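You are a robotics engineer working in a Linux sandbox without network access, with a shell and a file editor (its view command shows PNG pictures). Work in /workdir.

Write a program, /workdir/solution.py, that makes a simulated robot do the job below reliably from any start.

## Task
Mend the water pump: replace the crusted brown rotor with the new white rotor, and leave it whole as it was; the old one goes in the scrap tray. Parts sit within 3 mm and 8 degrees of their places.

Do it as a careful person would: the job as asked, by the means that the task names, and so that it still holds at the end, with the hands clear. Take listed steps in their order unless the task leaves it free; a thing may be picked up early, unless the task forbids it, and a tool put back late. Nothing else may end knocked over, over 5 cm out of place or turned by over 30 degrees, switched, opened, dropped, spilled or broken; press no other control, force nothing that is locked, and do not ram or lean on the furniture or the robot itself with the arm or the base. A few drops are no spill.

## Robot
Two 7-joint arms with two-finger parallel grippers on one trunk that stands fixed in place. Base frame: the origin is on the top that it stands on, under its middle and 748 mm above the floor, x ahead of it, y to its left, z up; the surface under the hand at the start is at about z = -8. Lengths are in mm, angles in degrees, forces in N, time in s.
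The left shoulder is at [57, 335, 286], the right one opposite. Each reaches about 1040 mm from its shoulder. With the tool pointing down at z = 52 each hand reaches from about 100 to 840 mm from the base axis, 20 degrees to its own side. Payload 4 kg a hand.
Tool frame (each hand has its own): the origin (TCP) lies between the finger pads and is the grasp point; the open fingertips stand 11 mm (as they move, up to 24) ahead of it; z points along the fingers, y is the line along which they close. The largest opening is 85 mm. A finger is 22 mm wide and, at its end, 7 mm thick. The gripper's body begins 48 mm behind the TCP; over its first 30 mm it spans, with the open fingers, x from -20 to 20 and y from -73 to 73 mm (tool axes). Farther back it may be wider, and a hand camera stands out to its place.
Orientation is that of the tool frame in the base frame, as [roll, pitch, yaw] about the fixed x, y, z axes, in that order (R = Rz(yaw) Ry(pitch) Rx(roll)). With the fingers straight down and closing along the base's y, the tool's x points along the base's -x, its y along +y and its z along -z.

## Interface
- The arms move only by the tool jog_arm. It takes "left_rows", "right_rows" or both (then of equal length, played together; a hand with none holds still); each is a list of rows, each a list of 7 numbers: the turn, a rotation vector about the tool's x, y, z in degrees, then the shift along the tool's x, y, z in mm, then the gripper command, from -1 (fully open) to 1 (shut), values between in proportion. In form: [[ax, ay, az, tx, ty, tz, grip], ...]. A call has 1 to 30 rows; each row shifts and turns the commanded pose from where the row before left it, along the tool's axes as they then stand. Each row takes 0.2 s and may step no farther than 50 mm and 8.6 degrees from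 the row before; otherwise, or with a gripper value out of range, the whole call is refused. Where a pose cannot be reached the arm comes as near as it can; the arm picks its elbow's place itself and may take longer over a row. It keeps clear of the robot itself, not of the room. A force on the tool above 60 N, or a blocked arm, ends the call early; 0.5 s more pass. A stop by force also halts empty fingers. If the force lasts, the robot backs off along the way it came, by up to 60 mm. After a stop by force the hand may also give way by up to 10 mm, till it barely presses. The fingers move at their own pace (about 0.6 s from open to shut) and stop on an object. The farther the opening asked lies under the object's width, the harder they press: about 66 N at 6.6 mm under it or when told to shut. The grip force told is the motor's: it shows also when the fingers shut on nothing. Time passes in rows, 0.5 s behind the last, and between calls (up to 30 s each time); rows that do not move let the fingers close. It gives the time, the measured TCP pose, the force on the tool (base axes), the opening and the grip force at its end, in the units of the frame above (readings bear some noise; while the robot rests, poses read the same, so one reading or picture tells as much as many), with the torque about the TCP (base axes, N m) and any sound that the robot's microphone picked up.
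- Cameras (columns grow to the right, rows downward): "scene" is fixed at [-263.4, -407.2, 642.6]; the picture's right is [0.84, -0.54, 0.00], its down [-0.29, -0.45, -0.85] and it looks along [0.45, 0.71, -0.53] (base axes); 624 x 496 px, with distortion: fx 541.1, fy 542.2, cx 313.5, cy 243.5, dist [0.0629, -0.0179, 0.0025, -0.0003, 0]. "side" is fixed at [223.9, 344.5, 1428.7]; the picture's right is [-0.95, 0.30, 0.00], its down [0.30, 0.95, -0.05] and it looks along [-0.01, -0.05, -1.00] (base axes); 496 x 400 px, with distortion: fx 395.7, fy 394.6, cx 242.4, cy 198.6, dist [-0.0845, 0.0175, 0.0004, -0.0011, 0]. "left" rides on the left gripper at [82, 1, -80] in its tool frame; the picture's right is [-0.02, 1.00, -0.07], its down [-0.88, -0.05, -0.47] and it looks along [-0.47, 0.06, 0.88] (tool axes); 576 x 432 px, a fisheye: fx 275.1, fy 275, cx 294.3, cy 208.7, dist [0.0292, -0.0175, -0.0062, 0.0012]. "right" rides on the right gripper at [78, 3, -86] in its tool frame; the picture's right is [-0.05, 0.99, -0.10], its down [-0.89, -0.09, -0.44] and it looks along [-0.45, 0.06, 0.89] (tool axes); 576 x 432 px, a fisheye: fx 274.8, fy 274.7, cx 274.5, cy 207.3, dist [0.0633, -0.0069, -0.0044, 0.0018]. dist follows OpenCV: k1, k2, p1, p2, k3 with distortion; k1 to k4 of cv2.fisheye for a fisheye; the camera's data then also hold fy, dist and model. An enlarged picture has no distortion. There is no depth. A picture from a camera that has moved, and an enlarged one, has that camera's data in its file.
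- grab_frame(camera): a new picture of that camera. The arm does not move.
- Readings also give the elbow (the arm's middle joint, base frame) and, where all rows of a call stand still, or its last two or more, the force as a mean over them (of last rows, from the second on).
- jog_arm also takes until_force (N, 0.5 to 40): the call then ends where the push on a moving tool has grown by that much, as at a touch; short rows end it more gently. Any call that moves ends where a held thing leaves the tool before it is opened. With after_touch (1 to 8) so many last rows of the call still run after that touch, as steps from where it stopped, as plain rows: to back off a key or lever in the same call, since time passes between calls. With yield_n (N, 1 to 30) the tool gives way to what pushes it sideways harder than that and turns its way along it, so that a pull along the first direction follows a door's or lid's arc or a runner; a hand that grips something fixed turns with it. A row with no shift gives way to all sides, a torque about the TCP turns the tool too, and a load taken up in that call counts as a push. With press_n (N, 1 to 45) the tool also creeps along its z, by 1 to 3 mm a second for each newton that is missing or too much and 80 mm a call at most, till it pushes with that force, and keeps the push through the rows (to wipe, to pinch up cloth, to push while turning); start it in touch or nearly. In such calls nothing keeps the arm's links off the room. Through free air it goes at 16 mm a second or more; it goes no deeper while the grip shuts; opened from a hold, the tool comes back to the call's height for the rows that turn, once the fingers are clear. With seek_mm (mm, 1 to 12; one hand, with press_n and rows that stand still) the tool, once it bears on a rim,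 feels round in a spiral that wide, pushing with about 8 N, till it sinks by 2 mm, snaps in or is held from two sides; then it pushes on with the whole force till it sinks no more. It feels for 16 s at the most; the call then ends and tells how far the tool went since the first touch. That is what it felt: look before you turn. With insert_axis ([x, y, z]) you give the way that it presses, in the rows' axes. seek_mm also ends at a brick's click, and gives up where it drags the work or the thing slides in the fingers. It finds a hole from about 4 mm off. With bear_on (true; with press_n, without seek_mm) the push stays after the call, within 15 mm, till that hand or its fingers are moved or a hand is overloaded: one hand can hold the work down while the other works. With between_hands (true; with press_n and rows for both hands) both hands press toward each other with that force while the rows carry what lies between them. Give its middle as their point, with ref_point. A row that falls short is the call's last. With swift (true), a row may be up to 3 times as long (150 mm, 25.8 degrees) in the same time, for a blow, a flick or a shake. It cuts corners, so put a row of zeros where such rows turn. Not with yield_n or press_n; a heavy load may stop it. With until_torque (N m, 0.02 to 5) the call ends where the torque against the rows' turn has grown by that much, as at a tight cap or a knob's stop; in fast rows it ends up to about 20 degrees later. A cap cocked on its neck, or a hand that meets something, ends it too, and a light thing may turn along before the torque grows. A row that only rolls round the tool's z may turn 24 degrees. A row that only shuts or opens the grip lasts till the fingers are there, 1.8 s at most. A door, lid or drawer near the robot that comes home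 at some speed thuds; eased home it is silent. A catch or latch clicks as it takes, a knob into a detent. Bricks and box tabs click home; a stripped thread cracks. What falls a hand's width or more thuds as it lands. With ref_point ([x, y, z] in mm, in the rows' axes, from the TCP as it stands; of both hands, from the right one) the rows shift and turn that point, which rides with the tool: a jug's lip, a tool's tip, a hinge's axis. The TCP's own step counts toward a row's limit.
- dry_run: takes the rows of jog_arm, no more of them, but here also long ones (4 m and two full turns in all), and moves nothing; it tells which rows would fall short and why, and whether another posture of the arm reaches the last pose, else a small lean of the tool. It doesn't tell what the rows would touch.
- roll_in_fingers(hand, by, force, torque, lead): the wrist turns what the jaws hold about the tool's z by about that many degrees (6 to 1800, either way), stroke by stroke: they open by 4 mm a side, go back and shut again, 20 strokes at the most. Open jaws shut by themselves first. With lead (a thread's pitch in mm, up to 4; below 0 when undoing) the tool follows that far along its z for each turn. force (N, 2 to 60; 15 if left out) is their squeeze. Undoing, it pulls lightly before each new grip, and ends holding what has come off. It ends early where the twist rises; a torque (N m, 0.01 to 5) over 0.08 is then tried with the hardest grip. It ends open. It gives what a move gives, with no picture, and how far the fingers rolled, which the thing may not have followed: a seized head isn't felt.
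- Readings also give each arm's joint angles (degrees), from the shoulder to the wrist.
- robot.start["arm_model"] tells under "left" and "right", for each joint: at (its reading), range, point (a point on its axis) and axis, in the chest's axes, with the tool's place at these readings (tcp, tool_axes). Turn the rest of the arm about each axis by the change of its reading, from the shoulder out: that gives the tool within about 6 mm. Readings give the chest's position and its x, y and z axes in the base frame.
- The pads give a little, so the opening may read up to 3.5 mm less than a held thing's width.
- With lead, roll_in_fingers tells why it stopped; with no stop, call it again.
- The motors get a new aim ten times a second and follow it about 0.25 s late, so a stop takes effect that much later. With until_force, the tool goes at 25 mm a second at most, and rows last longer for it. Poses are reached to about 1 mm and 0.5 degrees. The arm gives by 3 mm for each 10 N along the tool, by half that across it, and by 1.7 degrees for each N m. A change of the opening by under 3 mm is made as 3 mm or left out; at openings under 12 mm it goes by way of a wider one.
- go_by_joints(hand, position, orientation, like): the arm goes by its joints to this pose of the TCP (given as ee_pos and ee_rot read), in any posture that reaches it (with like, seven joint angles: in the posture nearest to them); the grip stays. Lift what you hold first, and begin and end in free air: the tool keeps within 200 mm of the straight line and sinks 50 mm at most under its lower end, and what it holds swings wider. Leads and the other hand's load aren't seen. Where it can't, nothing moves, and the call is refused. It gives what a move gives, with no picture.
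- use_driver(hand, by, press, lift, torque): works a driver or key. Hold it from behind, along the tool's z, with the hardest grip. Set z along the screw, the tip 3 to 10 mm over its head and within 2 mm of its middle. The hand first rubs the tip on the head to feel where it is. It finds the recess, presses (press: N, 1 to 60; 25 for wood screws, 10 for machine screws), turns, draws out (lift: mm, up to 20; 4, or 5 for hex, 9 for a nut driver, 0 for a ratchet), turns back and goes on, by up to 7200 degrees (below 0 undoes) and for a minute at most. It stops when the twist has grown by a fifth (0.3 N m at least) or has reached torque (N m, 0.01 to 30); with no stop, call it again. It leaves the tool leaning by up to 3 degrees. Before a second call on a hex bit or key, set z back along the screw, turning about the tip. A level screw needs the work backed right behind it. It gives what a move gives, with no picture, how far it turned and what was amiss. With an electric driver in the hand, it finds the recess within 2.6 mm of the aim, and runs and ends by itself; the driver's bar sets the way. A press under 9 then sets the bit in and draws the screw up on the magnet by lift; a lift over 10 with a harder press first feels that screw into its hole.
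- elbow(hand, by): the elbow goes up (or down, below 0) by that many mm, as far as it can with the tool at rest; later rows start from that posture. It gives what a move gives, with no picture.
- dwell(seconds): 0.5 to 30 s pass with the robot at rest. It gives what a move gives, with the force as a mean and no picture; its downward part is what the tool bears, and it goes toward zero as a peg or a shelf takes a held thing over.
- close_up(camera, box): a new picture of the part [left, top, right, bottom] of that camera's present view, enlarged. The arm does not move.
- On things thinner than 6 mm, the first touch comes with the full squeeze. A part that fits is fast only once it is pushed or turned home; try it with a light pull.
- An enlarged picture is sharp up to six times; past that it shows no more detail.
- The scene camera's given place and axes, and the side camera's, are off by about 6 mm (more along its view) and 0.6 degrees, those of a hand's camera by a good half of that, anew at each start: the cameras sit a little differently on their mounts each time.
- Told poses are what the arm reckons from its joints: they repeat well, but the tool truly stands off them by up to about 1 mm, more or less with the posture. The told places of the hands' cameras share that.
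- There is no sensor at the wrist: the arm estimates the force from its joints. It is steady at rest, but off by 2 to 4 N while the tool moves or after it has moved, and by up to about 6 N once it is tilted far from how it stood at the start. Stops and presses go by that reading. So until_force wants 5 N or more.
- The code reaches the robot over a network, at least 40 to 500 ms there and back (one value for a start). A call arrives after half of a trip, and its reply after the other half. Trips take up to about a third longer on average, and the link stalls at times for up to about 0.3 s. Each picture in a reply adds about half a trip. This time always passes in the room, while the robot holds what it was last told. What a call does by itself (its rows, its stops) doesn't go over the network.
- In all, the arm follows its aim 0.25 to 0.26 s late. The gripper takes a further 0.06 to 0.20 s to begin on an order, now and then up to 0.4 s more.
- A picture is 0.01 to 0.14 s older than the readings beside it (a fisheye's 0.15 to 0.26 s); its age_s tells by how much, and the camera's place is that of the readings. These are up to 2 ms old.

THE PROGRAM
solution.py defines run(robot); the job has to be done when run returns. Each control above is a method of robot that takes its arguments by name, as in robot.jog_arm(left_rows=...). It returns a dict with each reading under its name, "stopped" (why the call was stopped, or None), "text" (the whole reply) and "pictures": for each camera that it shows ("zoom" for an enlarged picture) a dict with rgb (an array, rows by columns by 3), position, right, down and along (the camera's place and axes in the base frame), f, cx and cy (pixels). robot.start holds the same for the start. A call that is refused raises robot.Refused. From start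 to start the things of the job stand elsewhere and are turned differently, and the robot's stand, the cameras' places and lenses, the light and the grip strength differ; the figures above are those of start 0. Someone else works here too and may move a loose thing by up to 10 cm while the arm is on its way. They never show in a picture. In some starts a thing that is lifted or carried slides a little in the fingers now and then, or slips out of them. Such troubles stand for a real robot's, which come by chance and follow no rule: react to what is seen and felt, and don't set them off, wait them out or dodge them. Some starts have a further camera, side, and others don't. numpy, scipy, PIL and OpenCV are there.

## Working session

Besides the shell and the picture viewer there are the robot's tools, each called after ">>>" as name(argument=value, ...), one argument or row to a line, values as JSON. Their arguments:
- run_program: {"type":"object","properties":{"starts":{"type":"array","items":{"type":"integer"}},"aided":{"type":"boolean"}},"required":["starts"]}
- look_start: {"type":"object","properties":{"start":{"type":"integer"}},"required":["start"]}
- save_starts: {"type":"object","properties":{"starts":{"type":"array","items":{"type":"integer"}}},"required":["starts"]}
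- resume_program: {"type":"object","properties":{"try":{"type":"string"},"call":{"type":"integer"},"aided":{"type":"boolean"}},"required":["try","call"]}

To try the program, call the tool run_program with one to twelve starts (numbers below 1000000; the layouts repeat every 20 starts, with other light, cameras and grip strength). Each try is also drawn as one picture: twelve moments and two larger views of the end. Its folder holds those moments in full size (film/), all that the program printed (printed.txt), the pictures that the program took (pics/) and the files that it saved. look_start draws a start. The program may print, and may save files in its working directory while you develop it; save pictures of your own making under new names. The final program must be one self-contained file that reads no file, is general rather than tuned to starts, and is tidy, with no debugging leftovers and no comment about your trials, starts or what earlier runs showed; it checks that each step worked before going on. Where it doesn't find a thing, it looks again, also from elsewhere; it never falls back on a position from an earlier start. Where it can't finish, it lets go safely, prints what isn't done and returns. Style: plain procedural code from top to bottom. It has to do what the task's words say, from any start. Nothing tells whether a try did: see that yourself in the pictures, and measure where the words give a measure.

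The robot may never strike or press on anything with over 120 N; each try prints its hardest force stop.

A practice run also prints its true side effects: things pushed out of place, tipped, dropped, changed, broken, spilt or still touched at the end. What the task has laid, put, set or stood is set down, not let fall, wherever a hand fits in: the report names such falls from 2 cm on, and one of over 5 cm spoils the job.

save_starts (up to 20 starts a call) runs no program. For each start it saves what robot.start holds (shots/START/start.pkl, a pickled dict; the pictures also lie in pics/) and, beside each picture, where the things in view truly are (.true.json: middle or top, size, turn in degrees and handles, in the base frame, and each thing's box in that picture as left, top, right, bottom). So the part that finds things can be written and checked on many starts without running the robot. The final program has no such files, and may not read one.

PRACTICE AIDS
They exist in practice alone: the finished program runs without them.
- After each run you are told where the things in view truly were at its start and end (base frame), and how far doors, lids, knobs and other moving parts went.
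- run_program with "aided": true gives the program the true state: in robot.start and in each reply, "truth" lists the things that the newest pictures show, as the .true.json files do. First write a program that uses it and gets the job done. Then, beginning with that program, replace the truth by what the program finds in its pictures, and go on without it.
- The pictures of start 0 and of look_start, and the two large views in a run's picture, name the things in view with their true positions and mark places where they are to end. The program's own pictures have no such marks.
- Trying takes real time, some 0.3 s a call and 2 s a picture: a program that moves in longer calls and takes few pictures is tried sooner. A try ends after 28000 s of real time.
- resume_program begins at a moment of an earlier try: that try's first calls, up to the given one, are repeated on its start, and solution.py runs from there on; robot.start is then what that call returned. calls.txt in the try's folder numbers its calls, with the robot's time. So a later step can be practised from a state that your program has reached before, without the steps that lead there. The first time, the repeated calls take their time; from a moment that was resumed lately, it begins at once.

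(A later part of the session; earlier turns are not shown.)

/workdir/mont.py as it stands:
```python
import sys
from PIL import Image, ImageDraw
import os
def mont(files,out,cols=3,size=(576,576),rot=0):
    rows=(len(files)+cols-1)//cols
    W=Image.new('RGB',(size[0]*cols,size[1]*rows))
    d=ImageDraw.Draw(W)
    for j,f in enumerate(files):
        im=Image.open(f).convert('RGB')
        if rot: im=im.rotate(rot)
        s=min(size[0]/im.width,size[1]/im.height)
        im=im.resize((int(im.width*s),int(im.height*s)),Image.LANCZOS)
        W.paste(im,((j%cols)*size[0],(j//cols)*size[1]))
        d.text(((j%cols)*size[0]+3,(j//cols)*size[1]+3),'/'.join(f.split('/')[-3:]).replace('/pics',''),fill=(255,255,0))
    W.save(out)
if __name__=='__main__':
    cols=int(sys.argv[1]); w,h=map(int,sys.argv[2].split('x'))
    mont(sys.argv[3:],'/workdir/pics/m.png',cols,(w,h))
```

```bash
cd /workdir && cat src/a_head.py src/b_parts.py src/e_motion.py
```

```text
"""Mend the water pump: swap its crusted rotor for the new one and close it again.

Lengths are in mm and angles in degrees. A pose is a 4 x 4 matrix in the base frame;
a part's own frame has its origin in the middle of its foot and z along its axis.
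"""
import itertools
import re
from contextlib import suppress
from types import SimpleNamespace

import cv2
import numpy as np
from scipy.optimize import least_squares
from scipy.spatial.transform import Rotation

# The parts of the pump.
#   tubes: (inner radius, outer radius, bottom, top)     rims: (radius, height) of sharp edges
#   vanes: (length, half thickness, bottom, top)         rests: the tilts at which the part can lie
#   width: between the pads                              bite: from the fingertips to the middle of a grip
#   hold, waist, stem: the height of that middle in a grip straight from above, in any other, and by the thin end
#   seat: the foot's height over the table in the pump   guide: how far over its seat it first meets the pump
ROTOR = dict(tubes=[(0, 9.1, 0.6, 29.2), (0, 14, 29.2, 32), (0, 4, 32, 47)],
             rims=[(9.1, 0.6), (14, 29.2), (14, 32), (4, 47), (3, 48)], vanes=(13.7, 0.9, 32, 43.8), rests=[81],
             height=48, radius=14, width=25, bite=4.5, hold=39, waist=32, stem=9, seat=50, guide=33)
RING = dict(tubes=[(10, 21, 0, 18)], rims=[(21, 0), (21, 18), (10, 0), (10, 18)], rests=[90],
            height=18, radius=21, width=42, bite=6.5, hold=10, waist=15.5, seat=99, guide=16)
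COVER = dict(tubes=[(19.5, 22, 0, 19), (6, 22, 19, 21), (6, 9, 21, 36)],
             rims=[(22, 0), (19.5, 0), (22, 21), (9, 21), (9, 36), (6, 36)], rests=[90, 131, 180],
             height=36, radius=22, width=44, bite=7, hold=11, waist=17, seat=78, guide=21, snaps=True)
STRAINER = dict(tubes=[(23, 26, 0.5, 45), (0, 26, 45, 47)], rims=[(26, 0.5), (23, 0), (26, 47), (25, 48)],
                rests=[90, 180], height=48, radius=26, width=52, bite=13, hold=30, waist=30, seat=74, guide=44,
                snaps=True)
BOTH = dict(COVER, tubes=COVER["tubes"] + [(10, 21, 21, 39)], rims=COVER["rims"] + [(21, 21), (21, 39), (10, 39)],
            rests=[91, 180], height=39)
BOTH["halves"] = (dict(BOTH, sides=BOTH["tubes"][3:], rims=BOTH["rims"][6:]),
                  dict(BOTH, sides=COVER["tubes"], rims=COVER["rims"]))
PARTS = {"strainer": STRAINER, "filter ring": RING, "cover": COVER, "cover with the ring": BOTH,
         "old rotor": ROTOR, "new rotor": ROTOR}

# The least and the most of red over green, of green over blue (log ratios) and of mottling that a part shows.
GREY, GREEN = [(-0.17, -0.3, 0), (0.45, 0.5, 0.02)], [(-3, -0.1, 0), (-0.15, 2, 1)]
CRUSTED, YELLOW = [(-0.1, -0.1, 0.016), (1, 0.8, 1)], [(-0.15, 0.15, 0.016), (0.6, 3, 1)]
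LOOKS = {"strainer": GREEN, "filter ring": YELLOW, "cover": GREY, "cover with the ring": YELLOW,
         "old rotor": CRUSTED, "new rotor": GREY}

# Heights over the table: the pump's board, the tray's floor, and what is assumed for bulky unknown things.
BOARD, TRAY_FLOOR, TALLEST = 12, 4, 290

# Upright blocks: (x, y, yaw, half length, half width, rounding, height over the table).
PUMP_BLOCKS = [(0, 0, 0, 68, 48, 0, BOARD), (0, 0, 0, 36, 32, 0, 74), (46, 0, 0, 18, 9, 0, 66),
               (0, 0, 0, 0, 0, 23, 83)]
ROBOT_BLOCKS = [(0, 0, 0, 0, 0, 57, 80), (-8, 0, 0, 88, 30, 0, 118), (0, 0, 0, 0, 0, 22, 1200)]

HANDS = ("left", "right")
UPPER_ARM, FOREARM, HAND_LENGTH, CAMERA_OUT = 421, 314.4, 309.5, 80
LOW, CRUISE, HIGH = 30, 220, 365    # heights at which the hands travel
FOLDED = 230                        # how far a folded arm's tool is from its shoulder
HOVER = 55                          # how far over a grip the hand takes its last look
SPARE = 18                          # how much wider than a part the fingers open
TRIES = 14                          # how often a step is tried
FOUND, SURE = 0.6, 0.8              # shares of an outline that lie on edges

# The map of the table top: rows run along x, columns along y.
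CELL, MAP_CORNER = 2.0, np.array([-160.0, -840.0])
MAP = MAP_CORNER + CELL * np.dstack(np.mgrid[:460, :840])


class Mishap(Exception):
    """A step did not go as planned."""


class Missing(Mishap):
    """A thing can't be found anywhere."""


# ---------------------------------------------------------------- moving an arm

def call(job, control, **arguments):
    try:
        reply = getattr(job.robot, control)(**arguments)
    except job.robot.Refused as why:
        raise Mishap(f"{control} was refused: {why}") from why
    job.readings.update({name: value for name, value in reply.items() if name.startswith(HANDS)})
    for line in reply["text"].splitlines():
        job.heard += re.findall("snap|pop", line) if line.startswith("heard") else []
    log_call(job, control, arguments, reply) #DBG
    return reply


def tool_pose(job, hand):
    turn = Rotation.from_euler("xyz", job.readings[hand + "_ee_rot"], degrees=True).as_matrix()
    return make_pose(job.readings[hand + "_ee_pos"], turn)


def offset(job, hand, pose):
    return tool_pose(job, hand)[:3, 3] - pose[:3, 3]


def gap(job, hand):
    return job.readings[hand + "_finger_gap"]


def wrist_roll(job, hand):
    return job.roll_sign[hand] * job.readings[hand + "_joint angles"][6]


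def rows_through(job, hand, poses):
    rows = []
    for before, after in zip([job.aim[hand]] + poses, poses):
        step = np.linalg.inv(before) @ after
        rows.append([*Rotation.from_matrix(step[:3, :3]).as_rotvec(degrees=True), *step[:3, 3],
                     np.clip(1 - 2 * job.opening[hand] / 85, -1, 1)])
    return {hand + "_rows": np.array(rows).tolist()}


def jog(job, hand, poses, **options):
    """Move through the poses; tells whether a touch that was asked for ended the move."""
    for done in range(0, len(poses), 30):
        start, stretch = job.aim[hand], poses[done:done + 30]
        reply = call(job, "jog_arm", **rows_through(job, hand, stretch), **options)
        why = reply["stopped"] or ("a pose was out of reach" if "out of reach" in reply["text"] else "")
        job.aim[hand] = tool_pose(job, hand) if why or "press_n" in options else stretch[-1]
        if "left the tool" in why:
            return lose(job, hand) if hand in job.held else move(job, hand, poses[-1], 8)
        if "as was asked" in why or (why and "seek_mm" in options):
            return True
        if "blocked" in why or "passed its limit" in why:
            back_off(job, hand, [start] + stretch)
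        if why:
            raise Mishap(why)
    return False


def back_off(job, hand, way):
    """Go back a little along a way on which the arm has met something, and remember the place if it is high."""
    here = job.aim[hand]
    if here[2, 3] > CRUISE - 20:
        job.bumps[hand].append(here[:3, 3])
    reached = np.argmin([sum(apart(here, pose)) for pose in way])
    call(job, "jog_arm", **rows_through(job, hand, between(here, way[max(0, reached - 2)])))
    job.aim[hand] = tool_pose(job, hand)


def lose(job, hand):
    name, load = job.held.pop(hand)
    job.last_seen[name], job.facing[name] = tool_pose(job, hand)[:2, 3], bearing(tool_pose(job, hand) @ load[:, 0])
    raise Mishap(f"the {name} left the fingers")


def move(job, hand, target, step=25.0, **options):
    return jog(job, hand, between(job.aim[hand], target, step), **options)


def settle(job, hand, target, within=0.7):
    """Correct the tool, in free air, till it reads the target."""
    for _ in range(4):
        distance, angle = apart(tool_pose(job, hand), target)
        if distance < within and angle < 0.8:
            break
        job.aim[hand] = tool_pose(job, hand)
        jog(job, hand, between(job.aim[hand], target) + [target])


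def set_opening(job, hand, opening):
    if opening != job.opening[hand]:
        job.opening[hand] = opening
        jog(job, hand, [job.aim[hand]])


def feel_down(job, hand, target, force=6):
    return move(job, hand, target, 2.0, until_force=force)


# ---------------------------------------------------------------- finding a way

def arm_joints(job, hand, poses):
    """The elbow's and the wrist's places, from the shoulder, for tool poses with the elbow up."""
    wrist = poses[:, :3, 3] - HAND_LENGTH * poses[:, :3, 2] - job.shoulder[hand]
    span, out = np.linalg.norm(wrist, axis=1), np.linalg.norm(wrist[:, :2], axis=1)
    rise = np.arctan2(wrist[:, 2], out) + np.arccos(
        np.clip((UPPER_ARM ** 2 + span ** 2 - FOREARM ** 2) / (2 * UPPER_ARM * span), -1, 1))
    return UPPER_ARM * np.c_[wrist[:, :2] * (np.cos(rise) / out)[:, None], np.sin(rise)], wrist


def elbow_at(job, hand, pose):
    return job.shoulder[hand] + arm_joints(job, hand, pose[None])[0][0]


def arm_posture(job, hand, poses):
    """Shoulder-to-wrist span, wrist bend and wrist roll for tool poses."""
    poses = np.array(poses)
    elbow, wrist = arm_joints(job, hand, poses)
    forearm = np.einsum("ni,nij->jn", wrist - elbow, poses[:, :3, :3])
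    return np.linalg.norm(wrist, axis=1), np.degrees(np.arctan2(np.hypot(*forearm[:2]), forearm[2])), bearing(forearm)


def in_reach(job, hand, poses, spare=0):
    span, bend, roll = arm_posture(job, hand, poses)
    return bool(np.all((span > 250 + spare) & (span < 726 - spare) & (bend < 113) & (abs(roll) < 162 - spare))
                and np.all(abs(np.diff(roll)) < 150))


def hand_balls(opening):
    """Balls (x, y, z, radius) that cover the hand, in the tool frame."""
    tip, half = fingertip(opening), opening / 2
    quarter = [(6, half + 4, tip - 5, 5), (4, half + 7, tip - 16, 9), (4, half + 9, tip - 30, 10),
               (4, half + 17, tip - 46, 16), (4, half / 2 + 38, -42, 16), (4, 57, -62, 17), (4, 57, -82, 15),
               (0, 25, -68, 22)]
    rest = [(0, 0, -105, 42), (0, 0, -150, 44), (0, 0, -200, 46), (0, 0, -255, 50), (0, 0, -310, 60),
            (84, 0, -92, 27), (55, 0, -110, 20), (55, 25, -160, 28), (55, -25, -160, 28), (-42, 0, -100, 28)]
    return np.array([(a * x, b * y, z, r) for x, y, z, r in quarter for a in (-1, 1) for b in (-1, 1)] + rest)


def carried_balls(job, hand):
    """Balls that cover the hand and what it holds."""
    balls = hand_balls(gap(job, hand))
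    if hand not in job.held:
        return balls
    name, load = job.held[hand]
    part = PARTS[name]
    a, r = np.arange(8) * np.pi / 4, part["radius"] - 5
    points = np.vstack([np.c_[r * np.cos(a), r * np.sin(a), np.full(8, z)] for z in (5, part["height"] - 5)])
    return np.vstack([balls, np.c_[apply(load, points), np.full(16, 7)]])


def blocks(job, skip=()):
    """Everything that is known to stand on the table, as upright blocks."""
    found = list(ROBOT_BLOCKS)
    for x, y, _ in job.shoulder.values():
        found += [(x, y, 0, 54, 54, 0, 14), (x, y, 0, 0, 0, 52, 350)]
    if job.pump is not None and "pump" not in skip:
        yaw = bearing(job.pump[:, 0])
        found += [(*apply(job.pump, [x, y, 0])[:2], yaw, *size) for x, y, _, *size in PUMP_BLOCKS]
        found += [(*job.pump[:2, 3], 0, 0, 0, PARTS[name]["radius"], PARTS[name]["seat"] + PARTS[name]["height"])
                  for name in job.fitted if name not in skip]
    if job.tray is not None and "tray" not in skip:
        x, y, yaw, length, width = job.tray
        for a, b in ((1, 0), (-1, 0), (0, 1), (0, -1)):
            middle = turned(z=yaw)[:2, :2] @ [a * (length - 3), b * (width - 3)] + [x, y]
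            found.append((*middle, yaw, 3 if a else length, 3 if b else width, 0, 30))
        found.append((*job.tray, 0, 4))
    for name, pose in job.loose.items():
        if name not in skip:
            part = PARTS[name]
            middle, across = middle_of(part, pose), np.hypot(*pose[:2, 2])
            top = middle[2] - job.table + abs(pose[2, 2]) * part["height"] / 2 + across * part["radius"]
            rounding = part["radius"] * abs(pose[2, 2])
            found.append((*middle[:2], bearing(pose[:, 2]), across * part["height"] / 2, part["radius"] - rounding,
                          rounding, top))
    return found


def beside(block, points):
    """Level distance of points from a block, below 0 inside it."""
    x, y, yaw, length, width, rounding, _ = block
    over = np.abs((points[..., :2] - [x, y]) @ turned(z=yaw)[:2, :2]) - [length, width]
    return np.linalg.norm(np.maximum(over, 0), axis=-1) + np.minimum(over.max(-1), 0) - rounding


def on_map(layer, points):
    cells = np.clip(np.rint((points[..., :2] - MAP_CORNER) / CELL).astype(int), 0, np.array(layer.shape) - 1)
    return layer[cells[..., 0], cells[..., 1]]


def ball_places(poses, balls):
    poses = np.array(poses)
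    return np.einsum("nij,bj->nbi", poses[:, :3, :3], balls[:, :3]) + poses[:, None, :3, 3]


def clearance(job, poses, balls, skip=()):
    """The least room between the balls, carried by the tool through the poses, and the things on the table."""
    places = ball_places(poses, balls)
    height = places[..., 2] - job.table
    room = (height - on_map(job.relief, places)) / 1.7
    for block in blocks(job, skip):
        out, up = beside(block, places), height - block[6]
        room = np.minimum(room, np.hypot(np.maximum(out, 0), np.maximum(up, 0)) + np.minimum(np.maximum(out, up), 0))
    return (room - balls[:, 3]).min()


def over_table(job, pose, balls):
    return (apply(pose, balls[:, :3])[:, 2] - balls[:, 3]).min() - job.table


def within_joints(job, hand, poses):
    """Whether the arm, by its model, can go on from where it is through the poses."""
    span, bend, roll = arm_posture(job, hand, [job.aim[hand]] + poses)
    roll = np.unwrap(roll, period=360) + 360 * round((wrist_roll(job, hand) - roll[0]) / 360)
    return (abs(roll).max() < max(168, abs(roll[0]) + 2) and bend.max() < max(115, bend[0] + 1)
            and min(246, span[0] - 1) < span.min() and span.max() < max(730, span[0] + 1))


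def rehearse(job, hand, poses):
    """What the robot's own dry run says of a way."""
    picks = sorted(set(np.linspace(0, len(poses) - 1, 30).round().astype(int)))
    try:
        return call(job, "dry_run", **rows_through(job, hand, [poses[i] for i in picks]))["text"]
    except Mishap:
        return "would fall short"


def nears_bump(job, way):
    """Whether a way leads back to where an arm was once blocked."""
    distances = [np.linalg.norm(np.array(way)[:, :3, 3] - bump, axis=1) for hand in HANDS for bump in job.bumps[hand]]
    return any(distance.min() < min(70, distance[0] - 5) for distance in distances)


def ways(job, hand, target):
    """Clear ways to the target: up, across and down, or else straight."""
    start, base, balls = job.aim[hand], job.shoulder[hand][:2], carried_balls(job, hand)
    lowest = max(pose[2, 3] + max(0, LOW - over_table(job, pose, balls)) for pose in (start, target))
    sides = [pose[:2, 3] - base for pose in (start, target)]
    outward = sum(side / np.linalg.norm(side) for side in sides)
    middle = (start[:2, 3] + target[:2, 3]) / 2
    vias = [middle, base + 300 * outward / np.linalg.norm(outward), middle + [90, 0], np.array([280, 0.15 * base[1]])]
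    wanted = min(15, clearance(job, [start, target], balls) - 1)

    def clear(way):
        return (clearance(job, way, balls) >= wanted and not nears_bump(job, [start] + way)
                and min(pose[0, 3] for pose in way) > MAP_CORNER[0] + 30)

    def arch(via, long_way, height):
        up, down = (shifted(pose, z=height - pose[2, 3]) for pose in (start, target))
        across = between(up, down, long_way=long_way)
        if via is not middle:
            turning = make_pose([*via, height], across[(len(across) - 1) // 2][:3, :3])
            across = between(up, turning) + between(turning, down)
        return between(start, up) + across + between(down, target)

    heights = sorted({max(lowest, min(lowest + z, HIGH)) for z in (0, 30, 60, 100, 160)})
    for choice in itertools.product(vias, (False, True)):
        yield from itertools.islice(filter(clear, (arch(*choice, height) for height in heights)), 1)
    yield from filter(clear, [between(start, target)])


def go_along(job, hand, way):
    """Move along a way; where the tool swings far, stop now and then to mind the elbow."""
    stages = 1 + int(np.linalg.norm(way[-1][:3, 2] - way[0][:3, 2]) / 0.3)
    for stage, poses in enumerate(np.array_split(np.array(way + way[-1:]), stages)):
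        if stage:
            tuck_elbow(job, hand, 50)
        jog(job, hand, between(job.aim[hand], poses[0]) + list(poses[1:]))
    settle(job, hand, way[-1], 2.5)


def follow(job, hand, target, onward=()):
    """Go to the target by a way from which the arm can also go onward; tells whether there was one."""
    if apart(job.aim[hand], tool_pose(job, hand))[0] > 3:
        job.aim[hand] = tool_pose(job, hand)
    tuck_elbow(job, hand, 60 if hand in job.held else 15)
    tail = [pose for a, b in zip([target, *onward], onward) for pose in between(a, b)]
    for way in ways(job, hand, target):
        if not within_joints(job, hand, way + tail):
            continue
        verdict = rehearse(job, hand, way + tail)
        if "no clear posture" in verdict:
            break
        if "fall short" not in verdict:
            go_along(job, hand, way)
            return True
    log("no way", hand, target) #DBG
    return False


def arm_bearing(job, hand, place):
    return bearing(place[:2] - job.shoulder[hand][:2])


def untwist(job, hand, pose):
    """Go by the joints to a pose in free air, with the arm in one upright plane; tells whether it could."""
    (elbow,), (wrist,) = arm_joints(job, hand, pose[None])
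    _, (bend,), (roll,) = arm_posture(job, hand, [pose])
    way, sign = bearing(wrist), job.roll_sign[hand]
    upper, fore = (bearing((link @ turned(z=way))[::-2]) for link in (elbow, wrist - elbow))
    try:
        call(job, "go_by_joints", hand=hand, position=pose[:3, 3].tolist(),
             orientation=Rotation.from_matrix(pose[:3, :3]).as_euler("xyz", degrees=True).tolist(),
             like=np.array([sign * way, upper, 0, fore - upper, 0, bend, sign * roll]).tolist())
    except Mishap:
        log("go_by_joints refused") #DBG
        return False
    job.aim[hand] = tool_pose(job, hand)
    return True


def tuck_elbow(job, hand, slack):
    """Bring back an elbow that has wandered aside by more than the slack."""
    pose = job.aim[hand]
    twist = abs(job.readings[hand + "_joint angles"][2])
    aside = np.linalg.norm(elbow_at(job, hand, pose) - job.readings[hand + "_elbow"])
    if twist > 50:
        move(job, hand, shifted(pose, z=max(0, CRUISE - 60 - pose[2, 3])))
        untwist(job, hand, job.aim[hand])
    elif max(twist - 15, aside) > slack and clearance(job, [pose], carried_balls(job, hand)) > 10 + twist / 3:
        untwist(job, hand, pose)


def draw_in(job, hand):
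    """Bring a hand from where it hangs at the start toward its shoulder."""
    if hand not in job.drawn_in:
        job.drawn_in.add(hand)
        way = arm_bearing(job, hand, job.aim[hand][:, 3])
        place = job.shoulder[hand] + 310 * turned(z=way)[:, 0]
        pose = pointing_down([*place[:2], HIGH], way + np.clip(wrist_roll(job, hand), -120, 120))
        if not untwist(job, hand, pose):
            follow(job, hand, pose)


def from_arm(job, hand, target, place):
    """Level distance of a place from the arm when that reaches to the target."""
    wrist = apply(target, [0, 0, -HAND_LENGTH])
    arm = np.vstack([np.linspace(job.shoulder[hand], wrist, 20), target[:3, 3]])
    return np.linalg.norm(arm[:, :2] - place[:2], axis=1).min()


def beyond_table(job, pose):
    """How far the hand stands out over what isn't known to be open table."""
    return on_map(job.beyond, apply(pose, hand_balls(85)[:, :3])).max()


def folded(job, hand, way, roll, out=FOLDED):
    """The tool pose of an arm that points a way, drawn in toward its shoulder."""
    return pointing_down([*(job.shoulder[hand] + out * turned(z=way)[:, 0])[:2], CRUISE], way + np.clip(roll, -80, 80))


def swing(job, hand, target):
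    """Where the way to a target passes close by the shoulder, turn the empty arm toward it folded."""
    ends = job.aim[hand][:2, 3], target[:2, 3]
    way, new_way = (arm_bearing(job, hand, end) for end in ends)
    closest = np.linalg.norm(np.linspace(*ends, 20) - job.shoulder[hand][:2], axis=1).min()
    if hand in job.held or abs(wrap(new_way - way)) < 25 or closest > FOLDED + 60:
        return
    before = folded(job, hand, way, wrist_roll(job, hand))
    after = folded(job, hand, new_way, arm_posture(job, hand, [target])[2][0])
    if apart(job.aim[hand], before)[0] < 30 or follow(job, hand, before):
        untwist(job, hand, after)


def make_room(job, hand, target):
    """Take the other arm aside if it is near where this hand is going; tells whether it is out of the way."""
    def room(place):
        return from_arm(job, hand, target, place)

    idle = other(hand)
    elbow_clear = room(job.readings[idle + "_elbow"]) > min(230, room(job.shoulder[idle]) - 30)
    if elbow_clear and room(job.aim[idle][:, 3]) > 270:
        return True
    draw_in(job, idle)
    choices = []
    for out, way in itertools.product(FOLDED + np.array([0, 60, 110]), range(-100, 101, 10)):
        pose = folded(job, idle, way, wrist_roll(job, idle), out)
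        crowding = (max(0, 370 - room(pose[:, 3])) + 2 * max(0, 240 - room(elbow_at(job, idle, pose)))
                    + 2 * max(0, 150 - np.linalg.norm(pose[:2, 3])))
        overhang = beyond_table(job, pose)
        if out == FOLDED or overhang < -15:
            choices.append((crowding + 0.3 * max(0, overhang) + 0.1 * apart(job.aim[idle], pose)[0], pose))
    for _, pose in sorted(choices, key=first)[:4]:
        swing(job, idle, pose)
        if apart(job.aim[idle], pose)[0] < 30 or follow(job, idle, pose):
            break
    return room(job.aim[idle][:, 3]) > 200


def travel(job, hand, target, onward=()):
    """Take a hand to a target, from which it can go onward; tells whether it could."""
    draw_in(job, hand)
    if not make_room(job, hand, target):
        return False
    swing(job, hand, target)
    return follow(job, hand, target, onward)


def other(hand):
    return HANDS[1 - HANDS.index(hand)]
```

```bash
cd /workdir && cat src/c_geom.py src/d_fit.py src/f_pics.py src/g_map.py; cat dev/ed.py; cat dev/why.py
```

```text
# ---------------------------------------------------------------- geometry

def first(items):
    return items[0]


def make_pose(place, turn=np.eye(3)):
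    pose = np.eye(4)
    pose[:3, :3], pose[:3, 3] = turn, place
    return pose


def turned(x=0.0, y=0.0, z=0.0):
    return Rotation.from_rotvec([x, y, z], degrees=True).as_matrix()


def shifted(pose, x=0.0, y=0.0, z=0.0):
    return make_pose(pose[:3, 3] + [x, y, z], pose[:3, :3])


def apply(pose, points):
    return np.asarray(points, float) @ pose[:3, :3].T + pose[:3, 3]


def wrap(angle):
    return (angle + 180) % 360 - 180


def bearing(vector):
    return np.degrees(np.arctan2(vector[1], vector[0]))


def tilt_of(pose):
    return np.degrees(np.arccos(np.clip(pose[2, 2], -1, 1)))


def apart(a, b):
    """Distance and angle between two poses."""
    return (np.linalg.norm(a[:3, 3] - b[:3, 3]),
            np.degrees(Rotation.from_matrix(a[:3, :3].T @ b[:3, :3]).magnitude()))


def camera_axes(picture):
    return np.array([picture["right"], picture["down"], picture["along"]], float).T


def project(picture, points):
    """Pixels of points in the base frame; what the lens can't see lands far outside."""
    q = (np.asarray(points, float) - picture["position"]) @ camera_axes(picture)
    off = np.hypot(q[..., 0], q[..., 1]) + 1e-9
    angle = np.arctan2(off, q[..., 2])
    k = picture.get("dist")
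    if picture.get("model") == "fisheye":
        a2 = angle ** 2
        scale = angle * (1 + a2 * (k[0] + a2 * (k[1] + a2 * (k[2] + a2 * k[3])))) / off
        x, y, seen = q[..., 0] * scale, q[..., 1] * scale, angle < 1.0
    else:
        depth = np.maximum(q[..., 2], 1e-3)
        x, y, seen = q[..., 0] / depth, q[..., 1] / depth, angle < 1.4
        if k is not None:
            r2 = np.minimum(x * x + y * y, 4)
            scale = 1 + r2 * (k[0] + r2 * (k[1] + r2 * k[4]))
            x, y = (x * scale + 2 * k[2] * x * y + k[3] * (r2 + 2 * x * x),
                    y * scale + 2 * k[3] * x * y + k[2] * (r2 + 2 * y * y))
            seen = angle < 0.9
    pixels = np.stack([picture["cx"] + picture["f"] * x, picture["cy"] + picture.get("fy", picture["f"]) * y], -1)
    return np.where(seen[..., None], pixels, -1e4)


def in_frame(picture, pixels, margin=0):
    rows, columns = picture["rgb"].shape[:2]
    return np.all((pixels >= margin) & (pixels <= np.array([columns, rows]) - 1 - margin), axis=-1)


def sample(image, pixels):
    """Values of an image at a two-dimensional array of pixels."""
    return cv2.remap(image, pixels.astype(np.float32), None, cv2.INTER_LINEAR, borderMode=cv2.BORDER_REPLICATE)


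def fingertip(opening):
    """How far the fingertips stand ahead of the TCP."""
    return np.sqrt(57.15 ** 2 - (opening / 2 - 5.2) ** 2) - 32.6


def pointing_down(place, yaw, lean=0.0):
    """A tool pose; its camera lies toward yaw, and a lean above 0 raises the camera."""
    return make_pose(place, turned(z=yaw) @ turned(x=180) @ turned(y=lean))


def yaw_and_swing(pose):
    """A tool's orientation as a turn about the vertical and a swing away from pointing down."""
    turn = pose[:3, :3] @ turned(x=180)
    _, _, z, w = Rotation.from_matrix(turn).as_quat()
    yaw = wrap(2 * np.degrees(np.arctan2(z, w)))
    return yaw, Rotation.from_matrix(turned(z=-yaw) @ turn).as_rotvec(degrees=True)


def between(start, end, step=35.0, long_way=False):
    """Tool poses on the straight way from start to end, each one row from the last."""
    (yaw, swing), (end_yaw, end_swing) = yaw_and_swing(start), yaw_and_swing(end)
    turn = wrap(end_yaw - yaw)
    turn -= long_way * np.copysign(360, turn)
    way = end[:3, 3] - start[:3, 3]
    count = int(max(np.linalg.norm(way) / step, (abs(turn) + np.linalg.norm(end_swing - swing)) / 8)) + 1
    return [make_pose(start[:3, 3] + s * way,
                      turned(z=yaw + s * turn) @ turned(*(swing + s * (end_swing - swing))) @ turned(x=180))
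            for s in np.arange(1, count + 1) / count]


# ---------------------------------------------------------------- fitting a part's outline to pictures

def with_edges(picture):
    """Add the picture's colour gradient, in units of its own grain."""
    smooth = cv2.GaussianBlur(np.sqrt(picture["rgb"].astype(np.float32) + 10), (0, 0), 1.2)
    slope = np.dstack([cv2.Sobel(smooth, -1, 1, 0), cv2.Sobel(smooth, -1, 0, 1)])
    grain = np.percentile(np.linalg.norm(slope[::3, ::3], axis=2), 35)
    return dict(picture, slope=slope / max(grain, 0.12), maps={})


def edge_strength(picture, pixels, normals):
    """Gradient across an expected edge, less the gradient along it."""
    slope = sample(picture["slope"], pixels)
    nx, ny = normals[..., :1], normals[..., 1:]
    across = np.linalg.norm(slope[..., :3] * nx + slope[..., 3:] * ny, axis=-1)
    along = np.linalg.norm(slope[..., 3:] * nx - slope[..., :3] * ny, axis=-1)
    return np.maximum(across - 1.5 * along, 0)


def inside_part(part, points):
    r, z = np.hypot(points[..., 0], points[..., 1]), points[..., 2]
    solid = np.zeros(r.shape, bool)
    for inner, outer, low, high in part["tubes"]:
        solid |= (r >= inner * 1.01) & (r < outer - 0.1) & (z > low + 0.05) & (z < high - 0.05)
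    if "vanes" in part:
        length, half, low, high = part["vanes"]
        side = r * np.sin((np.arctan2(points[..., 1], points[..., 0]) + np.pi / 6) % (np.pi / 3) - np.pi / 6)
        solid |= (r < length - 0.1) & (np.abs(side) < half - 0.1) & (z > low) & (z < high - 0.1)
    return solid


def inside_fingers(opening, points):
    x, y, back = np.abs(points[..., 0]), np.abs(points[..., 1]) - opening / 2, fingertip(opening) - points[..., 2]
    return (((x < 12) & (y > -1) & (y < 16) & (back > -1))
            | ((x < 20) & (y > -1) & (y < 34) & (back > 36)) | ((x < 30) & (y < 34) & (points[..., 2] < -47)))


def outline(part, pose, picture, spacing=1.2):
    """Points on the part's edges that the picture should show (part frame), and their normals in it."""
    eye = apply(np.linalg.inv(pose), picture["position"])
    points, tangents, lines = [], [], []
    for radius, z in part["rims"]:
        a = np.linspace(0, 2 * np.pi, int(2 * np.pi * radius / spacing), endpoint=False)
        points.append(np.c_[radius * np.cos(a), radius * np.sin(a), np.full(len(a), z)])
        tangents.append(np.c_[-np.sin(a), np.cos(a), np.zeros(len(a))])
    for _, radius, low, high in part.get("sides", part["tubes"]):
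        if np.hypot(*eye[:2]) > radius and high - low > 4:
            for side in (-1, 1):
                a = np.arctan2(eye[1], eye[0]) + side * np.arccos(radius / np.hypot(*eye[:2]))
                lines.append([[radius * np.cos(a), radius * np.sin(a), z] for z in (low, high)])
    if "vanes" in part:
        length, half, low, high = part["vanes"]
        vane = [[[length, -half, high], [length, half, high]]]
        for y in (-half, half):
            vane += [[[4.5, y, high], [length, y, high]], [[length, y, low], [length, y, high]]]
        for angle in range(0, 360, 60):
            lines += list(np.array(vane) @ turned(z=angle).T)
    for start, end in np.array(lines, float).reshape(-1, 2, 3):
        length = np.linalg.norm(end - start)
        count = max(2, int(length / spacing))
        points.append(start + (np.arange(count)[:, None] + 0.5) / count * (end - start))
        tangents.append(np.tile((end - start) / length, (count, 1)))
    points, tangents = np.vstack(points), np.vstack(tangents)
    sight = (eye - points) / np.linalg.norm(eye - points, axis=1, keepdims=True)
    rays = points[:, None] + sight[:, None] * np.r_[0.4, 0.8, 1.3, 2:60:1.0][:, None]
    hidden = inside_part(part, rays)
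    if "tool" in picture:
        hidden |= inside_fingers(picture["opening"], apply(np.linalg.inv(picture["tool"]) @ pose, rays))
    pixels = project(picture, apply(pose, points))
    run = project(picture, apply(pose, points + 0.1 * tangents)) - pixels
    keep = ~hidden.any(1) & in_frame(picture, pixels, 4) & (np.abs((sight * tangents).sum(1)) < 0.95)
    normals = np.c_[-run[:, 1], run[:, 0]] / (np.linalg.norm(run, axis=1, keepdims=True) + 1e-9)
    return points[keep], normals[keep]


def middle_of(part, pose):
    return apply(pose, [0, 0, part["height"] / 2])


def pixels_per_mm(picture, place):
    return picture["f"] / max((place - picture["position"]) @ picture["along"], 1)


def nearest_edges(part, pose, picture, reach):
    """The outline's points, their normals, the best edge pixel within reach of each and how clear it is."""
    points, normals = outline(part, pose, picture)
    if len(points) == 0:
        return points, normals, normals, np.zeros(0)
    pixels = project(picture, apply(pose, points))
    span = max(2.0, reach * pixels_per_mm(picture, middle_of(part, pose)))
    steps = np.linspace(-span, span, 2 * int(2.5 * span) + 1)
    strength = edge_strength(picture, pixels[:, None] + steps[:, None] * normals[:, None], normals[:, None])
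    peak = np.zeros(strength.shape, bool)
    peak[:, 1:-1] = (strength[:, 1:-1] > strength[:, :-2]) & (strength[:, 1:-1] >= strength[:, 2:])
    best = np.argmax(peak * np.sqrt(strength) * np.exp(-(steps / span) ** 2), axis=1)
    found = (peak * strength)[np.arange(len(best)), best]
    return points, normals, pixels + steps[best, None] * normals, np.clip((found - 0.7) / 2, 0, 1)


def match(part, pose, picture):
    """Share of the part's outline that lies on edges of the picture."""
    clear = nearest_edges(part, pose, picture, 0.4)[3]
    return clear.sum() / max(len(clear), 80)


def nudged(part, pose, change):
    """The pose after a shift and a turn (base axes) about the part's middle."""
    middle = middle_of(part, pose)
    turn = turned(*change[3:])
    return make_pose(middle + change[:3] + turn @ (pose[:3, 3] - middle), turn @ pose[:3, :3])


def remounted(picture, change):
    """The picture with its camera shifted and turned along the camera's own axes."""
    axes = camera_axes(picture)
    right, down, along = (axes @ turned(*change[3:])).T
    return dict(picture, position=picture["position"] + axes @ change[:3], right=right, down=down, along=along)


def edge_maps(picture, blur):
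    """The picture's edges in twelve directions, blurred by so many pixels."""
    if blur not in picture["maps"]:
        rows, columns = picture["rgb"].shape[:2]
        grid = np.dstack(np.meshgrid(np.arange(columns), np.arange(rows)))
        normals = np.float32([turned(z=angle)[:2, 0] for angle in range(0, 180, 15)])
        maps = np.dstack([cv2.GaussianBlur(edge_strength(picture, grid, normal), (0, 0), blur) for normal in normals])
        picture["maps"][blur] = maps / (maps + 2)
    return picture["maps"][blur]


def rough_fit(part, poses, picture, span, axes):
    """Slide each pose over a grid along two axes; gives the poses at their best places, the best first."""
    step = np.clip(span / 15, 0.6, 1.4)
    line = step * np.arange(-round(span / step), round(span / step) + 1)
    shifts = np.array(list(itertools.product(line, line))) @ axes
    maps = edge_maps(picture, max(1, round(0.45 * step * pixels_per_mm(picture, poses[0][:3, 3]))))
    results = []
    for pose in poses:
        points, normals = outline(part, pose, picture, 2.0)
        pixels = project(picture, apply(pose, points)[None] + shifts[:, None])
        seen = in_frame(picture, pixels)
        at = np.rint(pixels * seen[..., None]).astype(int)
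        way = np.rint(np.arctan2(normals[:, 1], normals[:, 0]) / np.pi * 12).astype(int) % 12
        score = (maps[at[..., 1], at[..., 0], way] * seen).sum(1) / max(len(points), 50)
        results.append((score.max(), shifted(pose, *shifts[np.argmax(score)])))
    return [pose for _, pose in sorted(results, key=first, reverse=True)]


def fine_fit(part, pose, picture, freedom):
    """Least-squares fit of the outline; the rows of freedom are the pose's likely changes. Gives (match, pose)."""
    scale, free, x = pixels_per_mm(picture, pose[:3, 3]), np.eye(len(freedom)), np.zeros(len(freedom))
    for reach in (2.0, 1.5, 1.2, 0.9, 0.7, 0.5, 0.5):
        points, normals, found, clear = nearest_edges(part, nudged(part, pose, x @ freedom), picture, reach)
        miss, *tried = (((project(picture, apply(nudged(part, pose, at @ freedom), points)) - found) * normals).sum(1)
                        / scale for at in (x, *(x + 0.01 * free)))
        slopes = (np.array(tried) - miss) / 0.01
        change = np.zeros(len(free))
        for _ in range(5):
            weighted = slopes * clear / (1 + ((miss + change @ slopes) / (0.3 * reach)) ** 2) ** 2 / 0.3 ** 2
            change = -np.linalg.solve(weighted @ slopes.T + free, weighted @ miss + x)
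        x = x + change
    pose = nudged(part, pose, x @ freedom)
    return match(part, pose, picture), pose


def best_fit(part, poses, picture, span, play, axes=np.eye(3)[:2]):
    """The best (match, pose) near any of the poses; play is how far height and tilt may be off."""
    fits = [(0, poses[0])]
    for pose in rough_fit(part, poses, picture, span, axes)[:6 + len(poses) // 24] if picture else ():
        freedom = np.vstack([np.diag([5, 5, *play, play[1], 6 * np.hypot(*pose[:2, 2])]),
                             [0, 0, 0, *(6 * pose[:3, 2] * ("vanes" in part))]])
        if "halves" in part:
            ring, cover = part["halves"]
            ring_score, pose = fine_fit(ring, pose, picture, freedom)
            across = pose[:3, :2].T
            score, pose = fine_fit(cover, rough_fit(cover, [pose], picture, 1.2, across)[0], picture,
                                   np.c_[across, 0 * across])
            fits.append(((score + ring_score) / 2, pose))
        else:
            fits.append(fine_fit(part, pose, picture, freedom))
    return max(fits, key=first)


# ---------------------------------------------------------------- taking pictures

def calibrated(job, hand):
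    return job.mount[hand].any()


def as_mounted(job, hand, picture):
    return dict(remounted(picture, job.mount[hand]), tool=tool_pose(job, hand), opening=gap(job, hand))


def hand_camera(job, hand, tool):
    """The data of a hand's camera with the tool at a pose."""
    lens = job.lens[hand]
    carried = tool @ np.linalg.inv(lens["tool"])
    right, down, along = (carried[:3, :3] @ camera_axes(lens)).T
    return remounted(dict(lens, position=apply(carried, lens["position"]), right=right, down=down, along=along),
                     job.mount[hand])


def wide_picture(job, hand):
    return as_mounted(job, hand, call(job, "grab_frame", camera=hand)["pictures"][hand])


def zoom(job, name, camera, place, radius):
    """A camera's enlarged picture of what lies round a place."""
    pixel = project(camera, place)
    half = max(radius * camera["f"] / np.linalg.norm(place - camera["position"]), 36)
    box = np.clip([pixel - half, pixel + half], 0, camera["rgb"].shape[1::-1]).astype(int).ravel().tolist()
    return call(job, "close_up", camera=name, box=box)["pictures"]["zoom"]


def close_picture(job, hand, place, radius):
    """A hand's enlarged picture of a place, or None where that is out of view."""
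    camera = hand_camera(job, hand, tool_pose(job, hand))
    if not in_frame(camera, project(camera, place), 6):
        return None
    return with_edges(as_mounted(job, hand, zoom(job, hand, camera, place, radius)))


# ---------------------------------------------------------------- mapping the table

def depth_in(mask):
    return cv2.distanceTransform(mask.astype(np.uint8), cv2.DIST_L2, 5).clip(0, 1000) * CELL


def grown(mask, radius):
    return depth_in(~mask) <= radius


def opened(mask, radius):
    return grown(depth_in(mask) > radius, radius)


def closed(mask, radius):
    return depth_in(grown(mask, radius)) > radius


def peaks(layer, least, spacing):
    """Places where a layer of the map is highest, the highest first."""
    layer = layer.astype(float)
    while layer.max() > least:
        place = MAP[np.unravel_index(np.argmax(layer), layer.shape)]
        layer[np.linalg.norm(MAP - place, axis=2) < spacing] = least
        yield place


def blobs(mask, least, most):
    """The places covered by each patch of the mask whose area lies in a range, the largest first."""
    _, labels, stats, _ = cv2.connectedComponentsWithStats(mask.astype(np.uint8), connectivity=4)
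    areas = stats[:, cv2.CC_STAT_AREA] * CELL ** 2
    return [labels == i for i in np.argsort(-areas) if i and least <= areas[i] <= most]


def patches(mask, least, most=np.inf):
    return sum(blobs(mask, least, most), np.zeros(mask.shape)) > 0


def top_view(job, picture, height=0):
    """The picture laid on the map at a height: colours as log ratios to the table's, and where it shows any."""
    points = np.dstack([MAP, np.full(MAP.shape[:2], job.table + height)])
    pixels = project(picture, points)
    shown = in_frame(picture, pixels, 2)
    if "tool" in picture:
        rays = (points - picture["position"]) @ picture["tool"][:3, :3]
        shown &= rays[..., 0] > -0.55 * rays[..., 2]
    colours = sample(np.log(picture["rgb"].astype(np.float32) + 8), pixels)
    near = np.linalg.norm(MAP[shown] - [200, 0], axis=1)
    return colours - np.median(colours[shown][near <= np.percentile(near, 45)], axis=0), shown


def hidden_by(job, picture, things, margin=0):
    """The part of the map that blocks hide from a camera."""
    mask = np.zeros(MAP.shape[:2], np.uint8)
    foot, height = np.array(picture["position"][:2]), picture["position"][2] - job.table
    a = np.radians(np.arange(5, 360, 10))
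    circle = np.c_[np.cos(a), np.sin(a)]
    for x, y, yaw, length, width, rounding, top in things:
        rim = (np.sign(circle) * [length, width] + circle * (rounding + margin)) @ turned(z=yaw)[:2, :2].T + [x, y]
        corners = np.vstack([rim, foot + (rim - foot) * height / max(height - top, 0.05 * height)])
        cv2.fillConvexPoly(mask, cv2.convexHull(np.rint((corners - MAP_CORNER) / CELL).astype(np.int32)[:, ::-1]), 1)
    return mask > 0


def bare_table(tint, shown, known=False):
    """Where a top view shows the plain table; small plain patches count only if they adjoin known table."""
    smooth = cv2.GaussianBlur(tint, (0, 0), 1.0)
    rough = cv2.morphologyEx(smooth, cv2.MORPH_GRADIENT, np.ones((3, 3))).max(2) > 0.11
    plain = opened(shown & ~rough & (np.ptp(smooth, axis=2) < 0.22) & (smooth.mean(2) > -0.9), 6)
    return plain & patches(plain | (known & (depth_in(shown) < 8)), 110 ** 2)


def chart(job, picture):
    """Enter in the map what a wide picture shows besides the known things."""
    tint, shown = top_view(job, picture)
    bare = bare_table(tint, shown, job.seen & (job.beyond < 0))
    hidden = hidden_by(job, picture, blocks(job), 8)
    job.seen |= bare & ~hidden
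    shown = depth_in(shown) > 8
    job.charted |= shown
    job.clutter = np.where(shown, ~bare, job.clutter) & ~hidden
    bulky = patches(closed(opened(job.clutter, 10), 30), 90 ** 2)
    table = job.charted & ~grown(bulky, 20)
    table = next(iter(blobs(table, 0, np.inf)), table)
    job.beyond = depth_in(~table) - depth_in(table)
    depth = depth_in(job.clutter)
    small_things = np.where(depth > 5, depth.clip(0, 18), -200)
    job.relief = np.where(job.beyond > 0, np.minimum(1.4 * job.beyond, TALLEST), small_things)
    return shown & ~bare & ~hidden_by(job, picture, blocks(job), 2)


def green_places(job, pictures):
    """Where the strainer on the pump may be, the likeliest first."""
    votes = np.zeros(MAP.shape[:2], np.float32)
    for picture in pictures:
        tint, shown = top_view(job, picture, STRAINER["seat"] + 28)
        green = shown & (tint[..., 1] - tint[..., ::2].max(2) > 0.2)
        for patch in blobs(closed(green, 6), 28 ** 2, 110 ** 2):
            votes += np.exp(-(np.linalg.norm(MAP - MAP[patch].mean(0), axis=2) / 25) ** 2)
    return list(peaks(np.tanh(votes) * np.exp(-MAP[..., 0].clip(250) / 250), 0.1, 50))


def tray_in(job, picture):
    """The red tray's middle, yaw, half length and half width, or None."""
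    tint, shown = top_view(job, picture, 27)
    redness, yellowness = tint[..., 0] - tint[..., 1], tint[..., 1] - tint[..., 2]
    red = shown & (redness > 0.55) & (yellowness < 0.5 * redness)
    for patch in blobs(closed(red, 6), 80 ** 2, 135 ** 2):
        (x, y), size, yaw = cv2.minAreaRect(MAP[patch].astype(np.float32))
        if 75 < min(size) and max(size) < 160:
            return x, y, yaw, size[0] / 2, size[1] / 2
    return None


def pump_yaw(job, picture, place):
    """The way that the pump's spout points, from the outline of its board and the dark spout."""
    covered = ~bare_table(*top_view(job, picture))
    light = top_view(job, picture, 58)[0].max(2)

    def score(yaw):
        board = hidden_by(job, picture, [(*place, yaw, *PUMP_BLOCKS[0][3:])], 5)
        spout = place + np.outer(np.arange(40, 60), turned(z=yaw)[:2, 0])
        return covered[board].mean() - 0.02 * on_map(light, spout).mean()

    return max(range(-180, 180, 3), key=score)


def sub(f,a,b,n=1):
    f='/workdir/src/'+f.removesuffix('.py')+'.py'; s=open(f).read(); assert a in s,(f,a); open(f,'w').write(s.replace(a,b,n))
def fn(f,name,new):
    "replace a whole top-level function"
    import re
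    f='/workdir/src/'+f.removesuffix('.py')+'.py'; s=open(f).read(); a=s.index('def '+name+'(');  m=re.search(r'\n\n\n|\Z',s[a:]); b=a+m.start()
    open(f,'w').write(s[:a]+new.strip('\n')+s[b:] if new else s[:a]+s[b+3:])
import sys,glob; sys.path.insert(0,'/workdir')
from lib import *
import pickle
for run in sys.argv[2:]:
  job=SimpleNamespace(**pickle.load(open(sorted(glob.glob(f'/workdir/runs/{run}/job*.pkl'))[0],'rb'))); name=sys.argv[1]; pose=job.loose[name]
  print(run,middle_of(PARTS[name],pose).round(),'head %.0f tilt %.0f'%(bearing(pose[:,2]),tilt_of(pose)),np.round(job.tray))
  R=[]
  for m in ("straight","righting","anyhow"):
   for height,bite,axes,lean in approaches(job,'right',name,pose,m):
    tool = make_pose(apply(pose, [0, 0, height]), axes)
    width = width_of(name, shifted(np.linalg.inv(tool) @ pose, z=20))
    tool = tool @ make_pose([0, 0, bite - fingertip(width)])
    r=[]
    for sp in (SPARE,6):
      balls = np.vstack([hand_balls(width + spare) for spare in (0, sp)])
      r.append(clearance(job,[shifted(tool, z=z) for z in np.linspace(0, HOVER, 4)],balls,(name,)))
    R.append((-r[1],m,height,lean,'yaw %.0f'%bearing(axes[:,0]),'over %.1f room %.1f %.1f'%(over_table(job,tool,balls),*r),[(in_reach(job,h,[tool,shifted(tool,z=70)],4),round(from_arm(job,h,tool,np.zeros(2)))) for h in HANDS]))
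  for r in sorted(R,key=first)[:5]: print('  ',*r[1:])
```

```bash
cd /workdir && ls runs | tail -14; python dev/why.py "old rotor" $(ls runs | grep -E '^033.*(247|254|255)')
```

```text
032_start230
032_start231
033_start220
033_start241
033_start242
033_start244
033_start246
033_start247
033_start249
033_start250
033_start252
033_start254
033_start255
033_start256
033_start247 [ 258. -199.   12.] head -80 tilt 81 [ 231. -183.   16.   44.   54.]
   anyhow 24.0 24 yaw 14 over 8.1 room -7.1 -7.1 [(True, 98), (False, 213)]
   anyhow 24.0 -24 yaw -166 over 8.1 room -7.1 -7.1 [(True, 98), (False, 213)]
   anyhow 24.0 12 yaw 12 over 9.5 room -7.3 -7.3 [(True, 139), (False, 245)]
   anyhow 24.0 -12 yaw -168 over 9.5 room -7.3 -7.3 [(True, 139), (False, 245)]
   anyhow 24.0 0 yaw 10 over 10.8 room -7.6 -7.6 [(True, 178), (True, 281)]
033_start254 [ 350. -406.   12.] head -75 tilt 82 [ 353. -382.   13.   42.   59.]
   anyhow 9 24 yaw -75 over 9.1 room -6.7 -0.8 [(False, 173), (True, 335)]
   anyhow 9 24 yaw 105 over 9.1 room -6.7 -0.8 [(False, 173), (False, 335)]
   anyhow 9 12 yaw -75 over 10.3 room -6.8 -0.8 [(False, 176), (True, 335)]
   anyhow 9 12 yaw 105 over 10.3 room -6.8 -0.8 [(False, 176), (True, 335)]
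   anyhow 9 6 yaw -75 over 11.0 room -6.8 -0.9 [(False, 177), (True, 335)]
033_start255 [ 31. -64.   8.] head 177 tilt 80 [ 259. -272.   23.   47.   50.]
   anyhow 24.0 -24 yaw -97 over 3.5 room -3.3 -3.3 [(True, 69), (False, 79)]
   anyhow 24.0 24 yaw 83 over 3.5 room -3.3 -3.3 [(False, 69), (False, 79)]
   anyhow 24.0 -12 yaw -95 over 4.8 room -5.0 -5.0 [(True, 75), (False, 76)]
   anyhow 24.0 12 yaw 85 over 4.8 room -7.5 -7.5 [(False, 75), (False, 76)]
   anyhow 24.0 0 yaw -93 over 6.1 room -15.5 -15.5 [(True, 73), (False, 73)]
```

```bash
cd /workdir && ls runs/033_start244 | grep -v '^f[0-9]' | tr '\n' ' '; grep -n -E "DEV DROP|MISHAP|STEP|spots" runs/033_start244/log.txt | cut -c1-220 | head -50
```

```text
calls.txt film film.png log.txt map055.png map074.png map091.png map128.png map140.png map148.png map159.png map175.png map186.png map199.png map221.png map239.png map254.png map266.png map277.png map292.png map305.png map316.png map327.png pics printed.txt solution.py 2:3 STEP find_pump
32:43 STEP find_tray
38:51 STEP open_pump
41:55 spots [272.6 66.6 -4.3] [320.9 -58.8 1.6] [133.7 -317.3 2.6] [403.8 6.8 6.9] [457.9 163.1 7.1]
56:70 DEV DROP strainer <307.2 -205.1 64.1 y-60 t179.7>
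57:70 MISHAP the strainer left the fingers
58:70 STEP open_pump
61:74 spots [295.1 -138.6 6.4] [254.5 -149.5 6.5] [289.0 -112.3 6.9] [327.6 -109.2 7.0] [246.5 -123.6 7.0] [229.5 -287.5 7.3]
98:91 spots [216.0 -94.6 7.9] [199.1 -101.2 8.0] [291.1 -35.1 8.4] [308.0 -28.5 8.5] [206.1 -57.9 8.6] [188.2 -60.6 8.7]
180:128 spots [432.3 36.6 10.5] [400.5 -111.0 13.1] [594.8 -295.9 18.1] [411.7 -32.5 18.3] [454.7 102.0 19.1]
220:140 spots [458.6 -279.7 8.8] [488.5 -326.4 22.6] [518.4 -244.2 23.5] [531.4 -318.9 24.4] [570.7 -335.7 28.9]
256:148 spots [134.5 182.2 10.2] [369.9 71.9 14.0] [493.2 129.9 14.1] [411.0 83.2 18.6] [455.8 107.4 30.9]
279:159 spots [420.3 -171.0 7.7] [452.0 -245.7 9.7] [134.4 -318.6 10.3] [295.1 -138.6 14.4] [254.5 -149.5 14.5] [648.2 -279.3 18.4]
301:175 spots [36.8 -680.4 5.6] [-95.8 -170.5 14.2] [61.1 -715.9 19.6] [18.1 -544.1 21.9] [109.7 -824.2 22.5]
338:186 spots [253.6 -64.8 16.0] [253.6 -64.8 16.0] [620.6 -293.0 17.8] [712.1 60.1 19.3] [620.6 28.3 19.6] [723.3 -395.7 19.9]
385:199 spots [101.5 166.2 5.1] [370.6 -52.4 11.6] [246.5 -123.6 15.0] [211.7 -140.2 15.3] [216.0 -94.6 15.9] [199.1 -101.2 16.0]
433:221 spots [445.8 -149.9 12.1] [371.1 -110.7 13.0] [289.0 -112.3 14.9] [327.6 -109.2 15.0] [301.0 -71.8 15.7] [318.9 -69.1 15.7]
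468:239 spots [135.4 207.3 12.3] [92.4 212.9 14.4] [218.1 -17.4 17.2] [179.6 -20.5 17.5] [252.6 19.8 17.6] [212.1 9.0 17.7]
493:254 spots [267.3 -336.8 13.8] [142.2 -353.6 14.2] [229.5 -287.5 15.3] [192.8 -277.5 15.7] [218.7 -327.1 16.0] [182.0 -317.1 16.4]
561:266 spots [606.5 428.3 26.9] [645.8 297.5 29.3] [709.3 191.0 29.4] [586.0 467.6 30.8] [638.3 254.5 31.4]
575:277 spots [423.7 -176.2 17.7] [130.3 -312.6 20.0] [418.1 -219.2 20.3] [479.7 100.3 20.8] [539.5 40.5 22.1] [295.1 -138.6 22.4]
603:292 spots [60.5 -116.9 4.3] [-18.0 -369.2 9.5] [-47.9 565.0 24.0] [253.6 -64.8 24.0] [253.6 -64.8 24.0] [-100.2 557.5 24.1]
623:305 spots [584.3 105.2 20.6] [660.9 80.9 20.9] [543.2 92.1 22.0] [644.1 211.7 24.2] [640.4 118.3 25.3]
639:316 spots [-97.2 589.2 21.7] [409.2 740.5 29.6] [343.8 703.2 32.2] [-59.8 609.7 35.2] [510.1 811.5 35.5]
655:327 spots [238.9 -183.8 3.2] [177.2 -378.1 14.5] [326.7 -824.6 15.0] [136.1 -365.0 19.3] [246.5 -123.6 23.0] [229.5 -287.5 23.3]
733:338 MISHAP the strainer is nowhere to be seen
```

```bash
cd /workdir && ls runs/033_start244/pics | head -60 | tr '\n' ' '; python mont.py 1 1260x690 runs/033_start244/map074.png runs/033_start244/map091.png
```

```text
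000_left.json 000_left.png 000_right.json 000_right.png 000_scene.json 000_scene.png 000_side.json 000_side.png 001_right.json 001_right.png 002_left.json 002_left.png 014_left.json 014_left.png 015_zoom.json 015_zoom.png 019_zoom.json 019_zoom.png 022_zoom.json 022_zoom.png 034_zoom.json 034_zoom.png 039_zoom.json 039_zoom.png 043_zoom.json 043_zoom.png 048_zoom.json 048_zoom.png 052_left.json 052_left.png 062_left.json 062_left.png 067_left.json 067_left.png 068_zoom.json 068_zoom.png 073_zoom.json 073_zoom.png 078_zoom.json 078_zoom.png 090_left.json 090_left.png 091_zoom.json 091_zoom.png 093_zoom.json 093_zoom.png 094_zoom.json 094_zoom.png 095_zoom.json 095_zoom.png 097_zoom.json 097_zoom.png 098_zoom.json 098_zoom.png 099_zoom.json 099_zoom.png 101_zoom.json 101_zoom.png 102_zoom.json 102_zoom.png 
```

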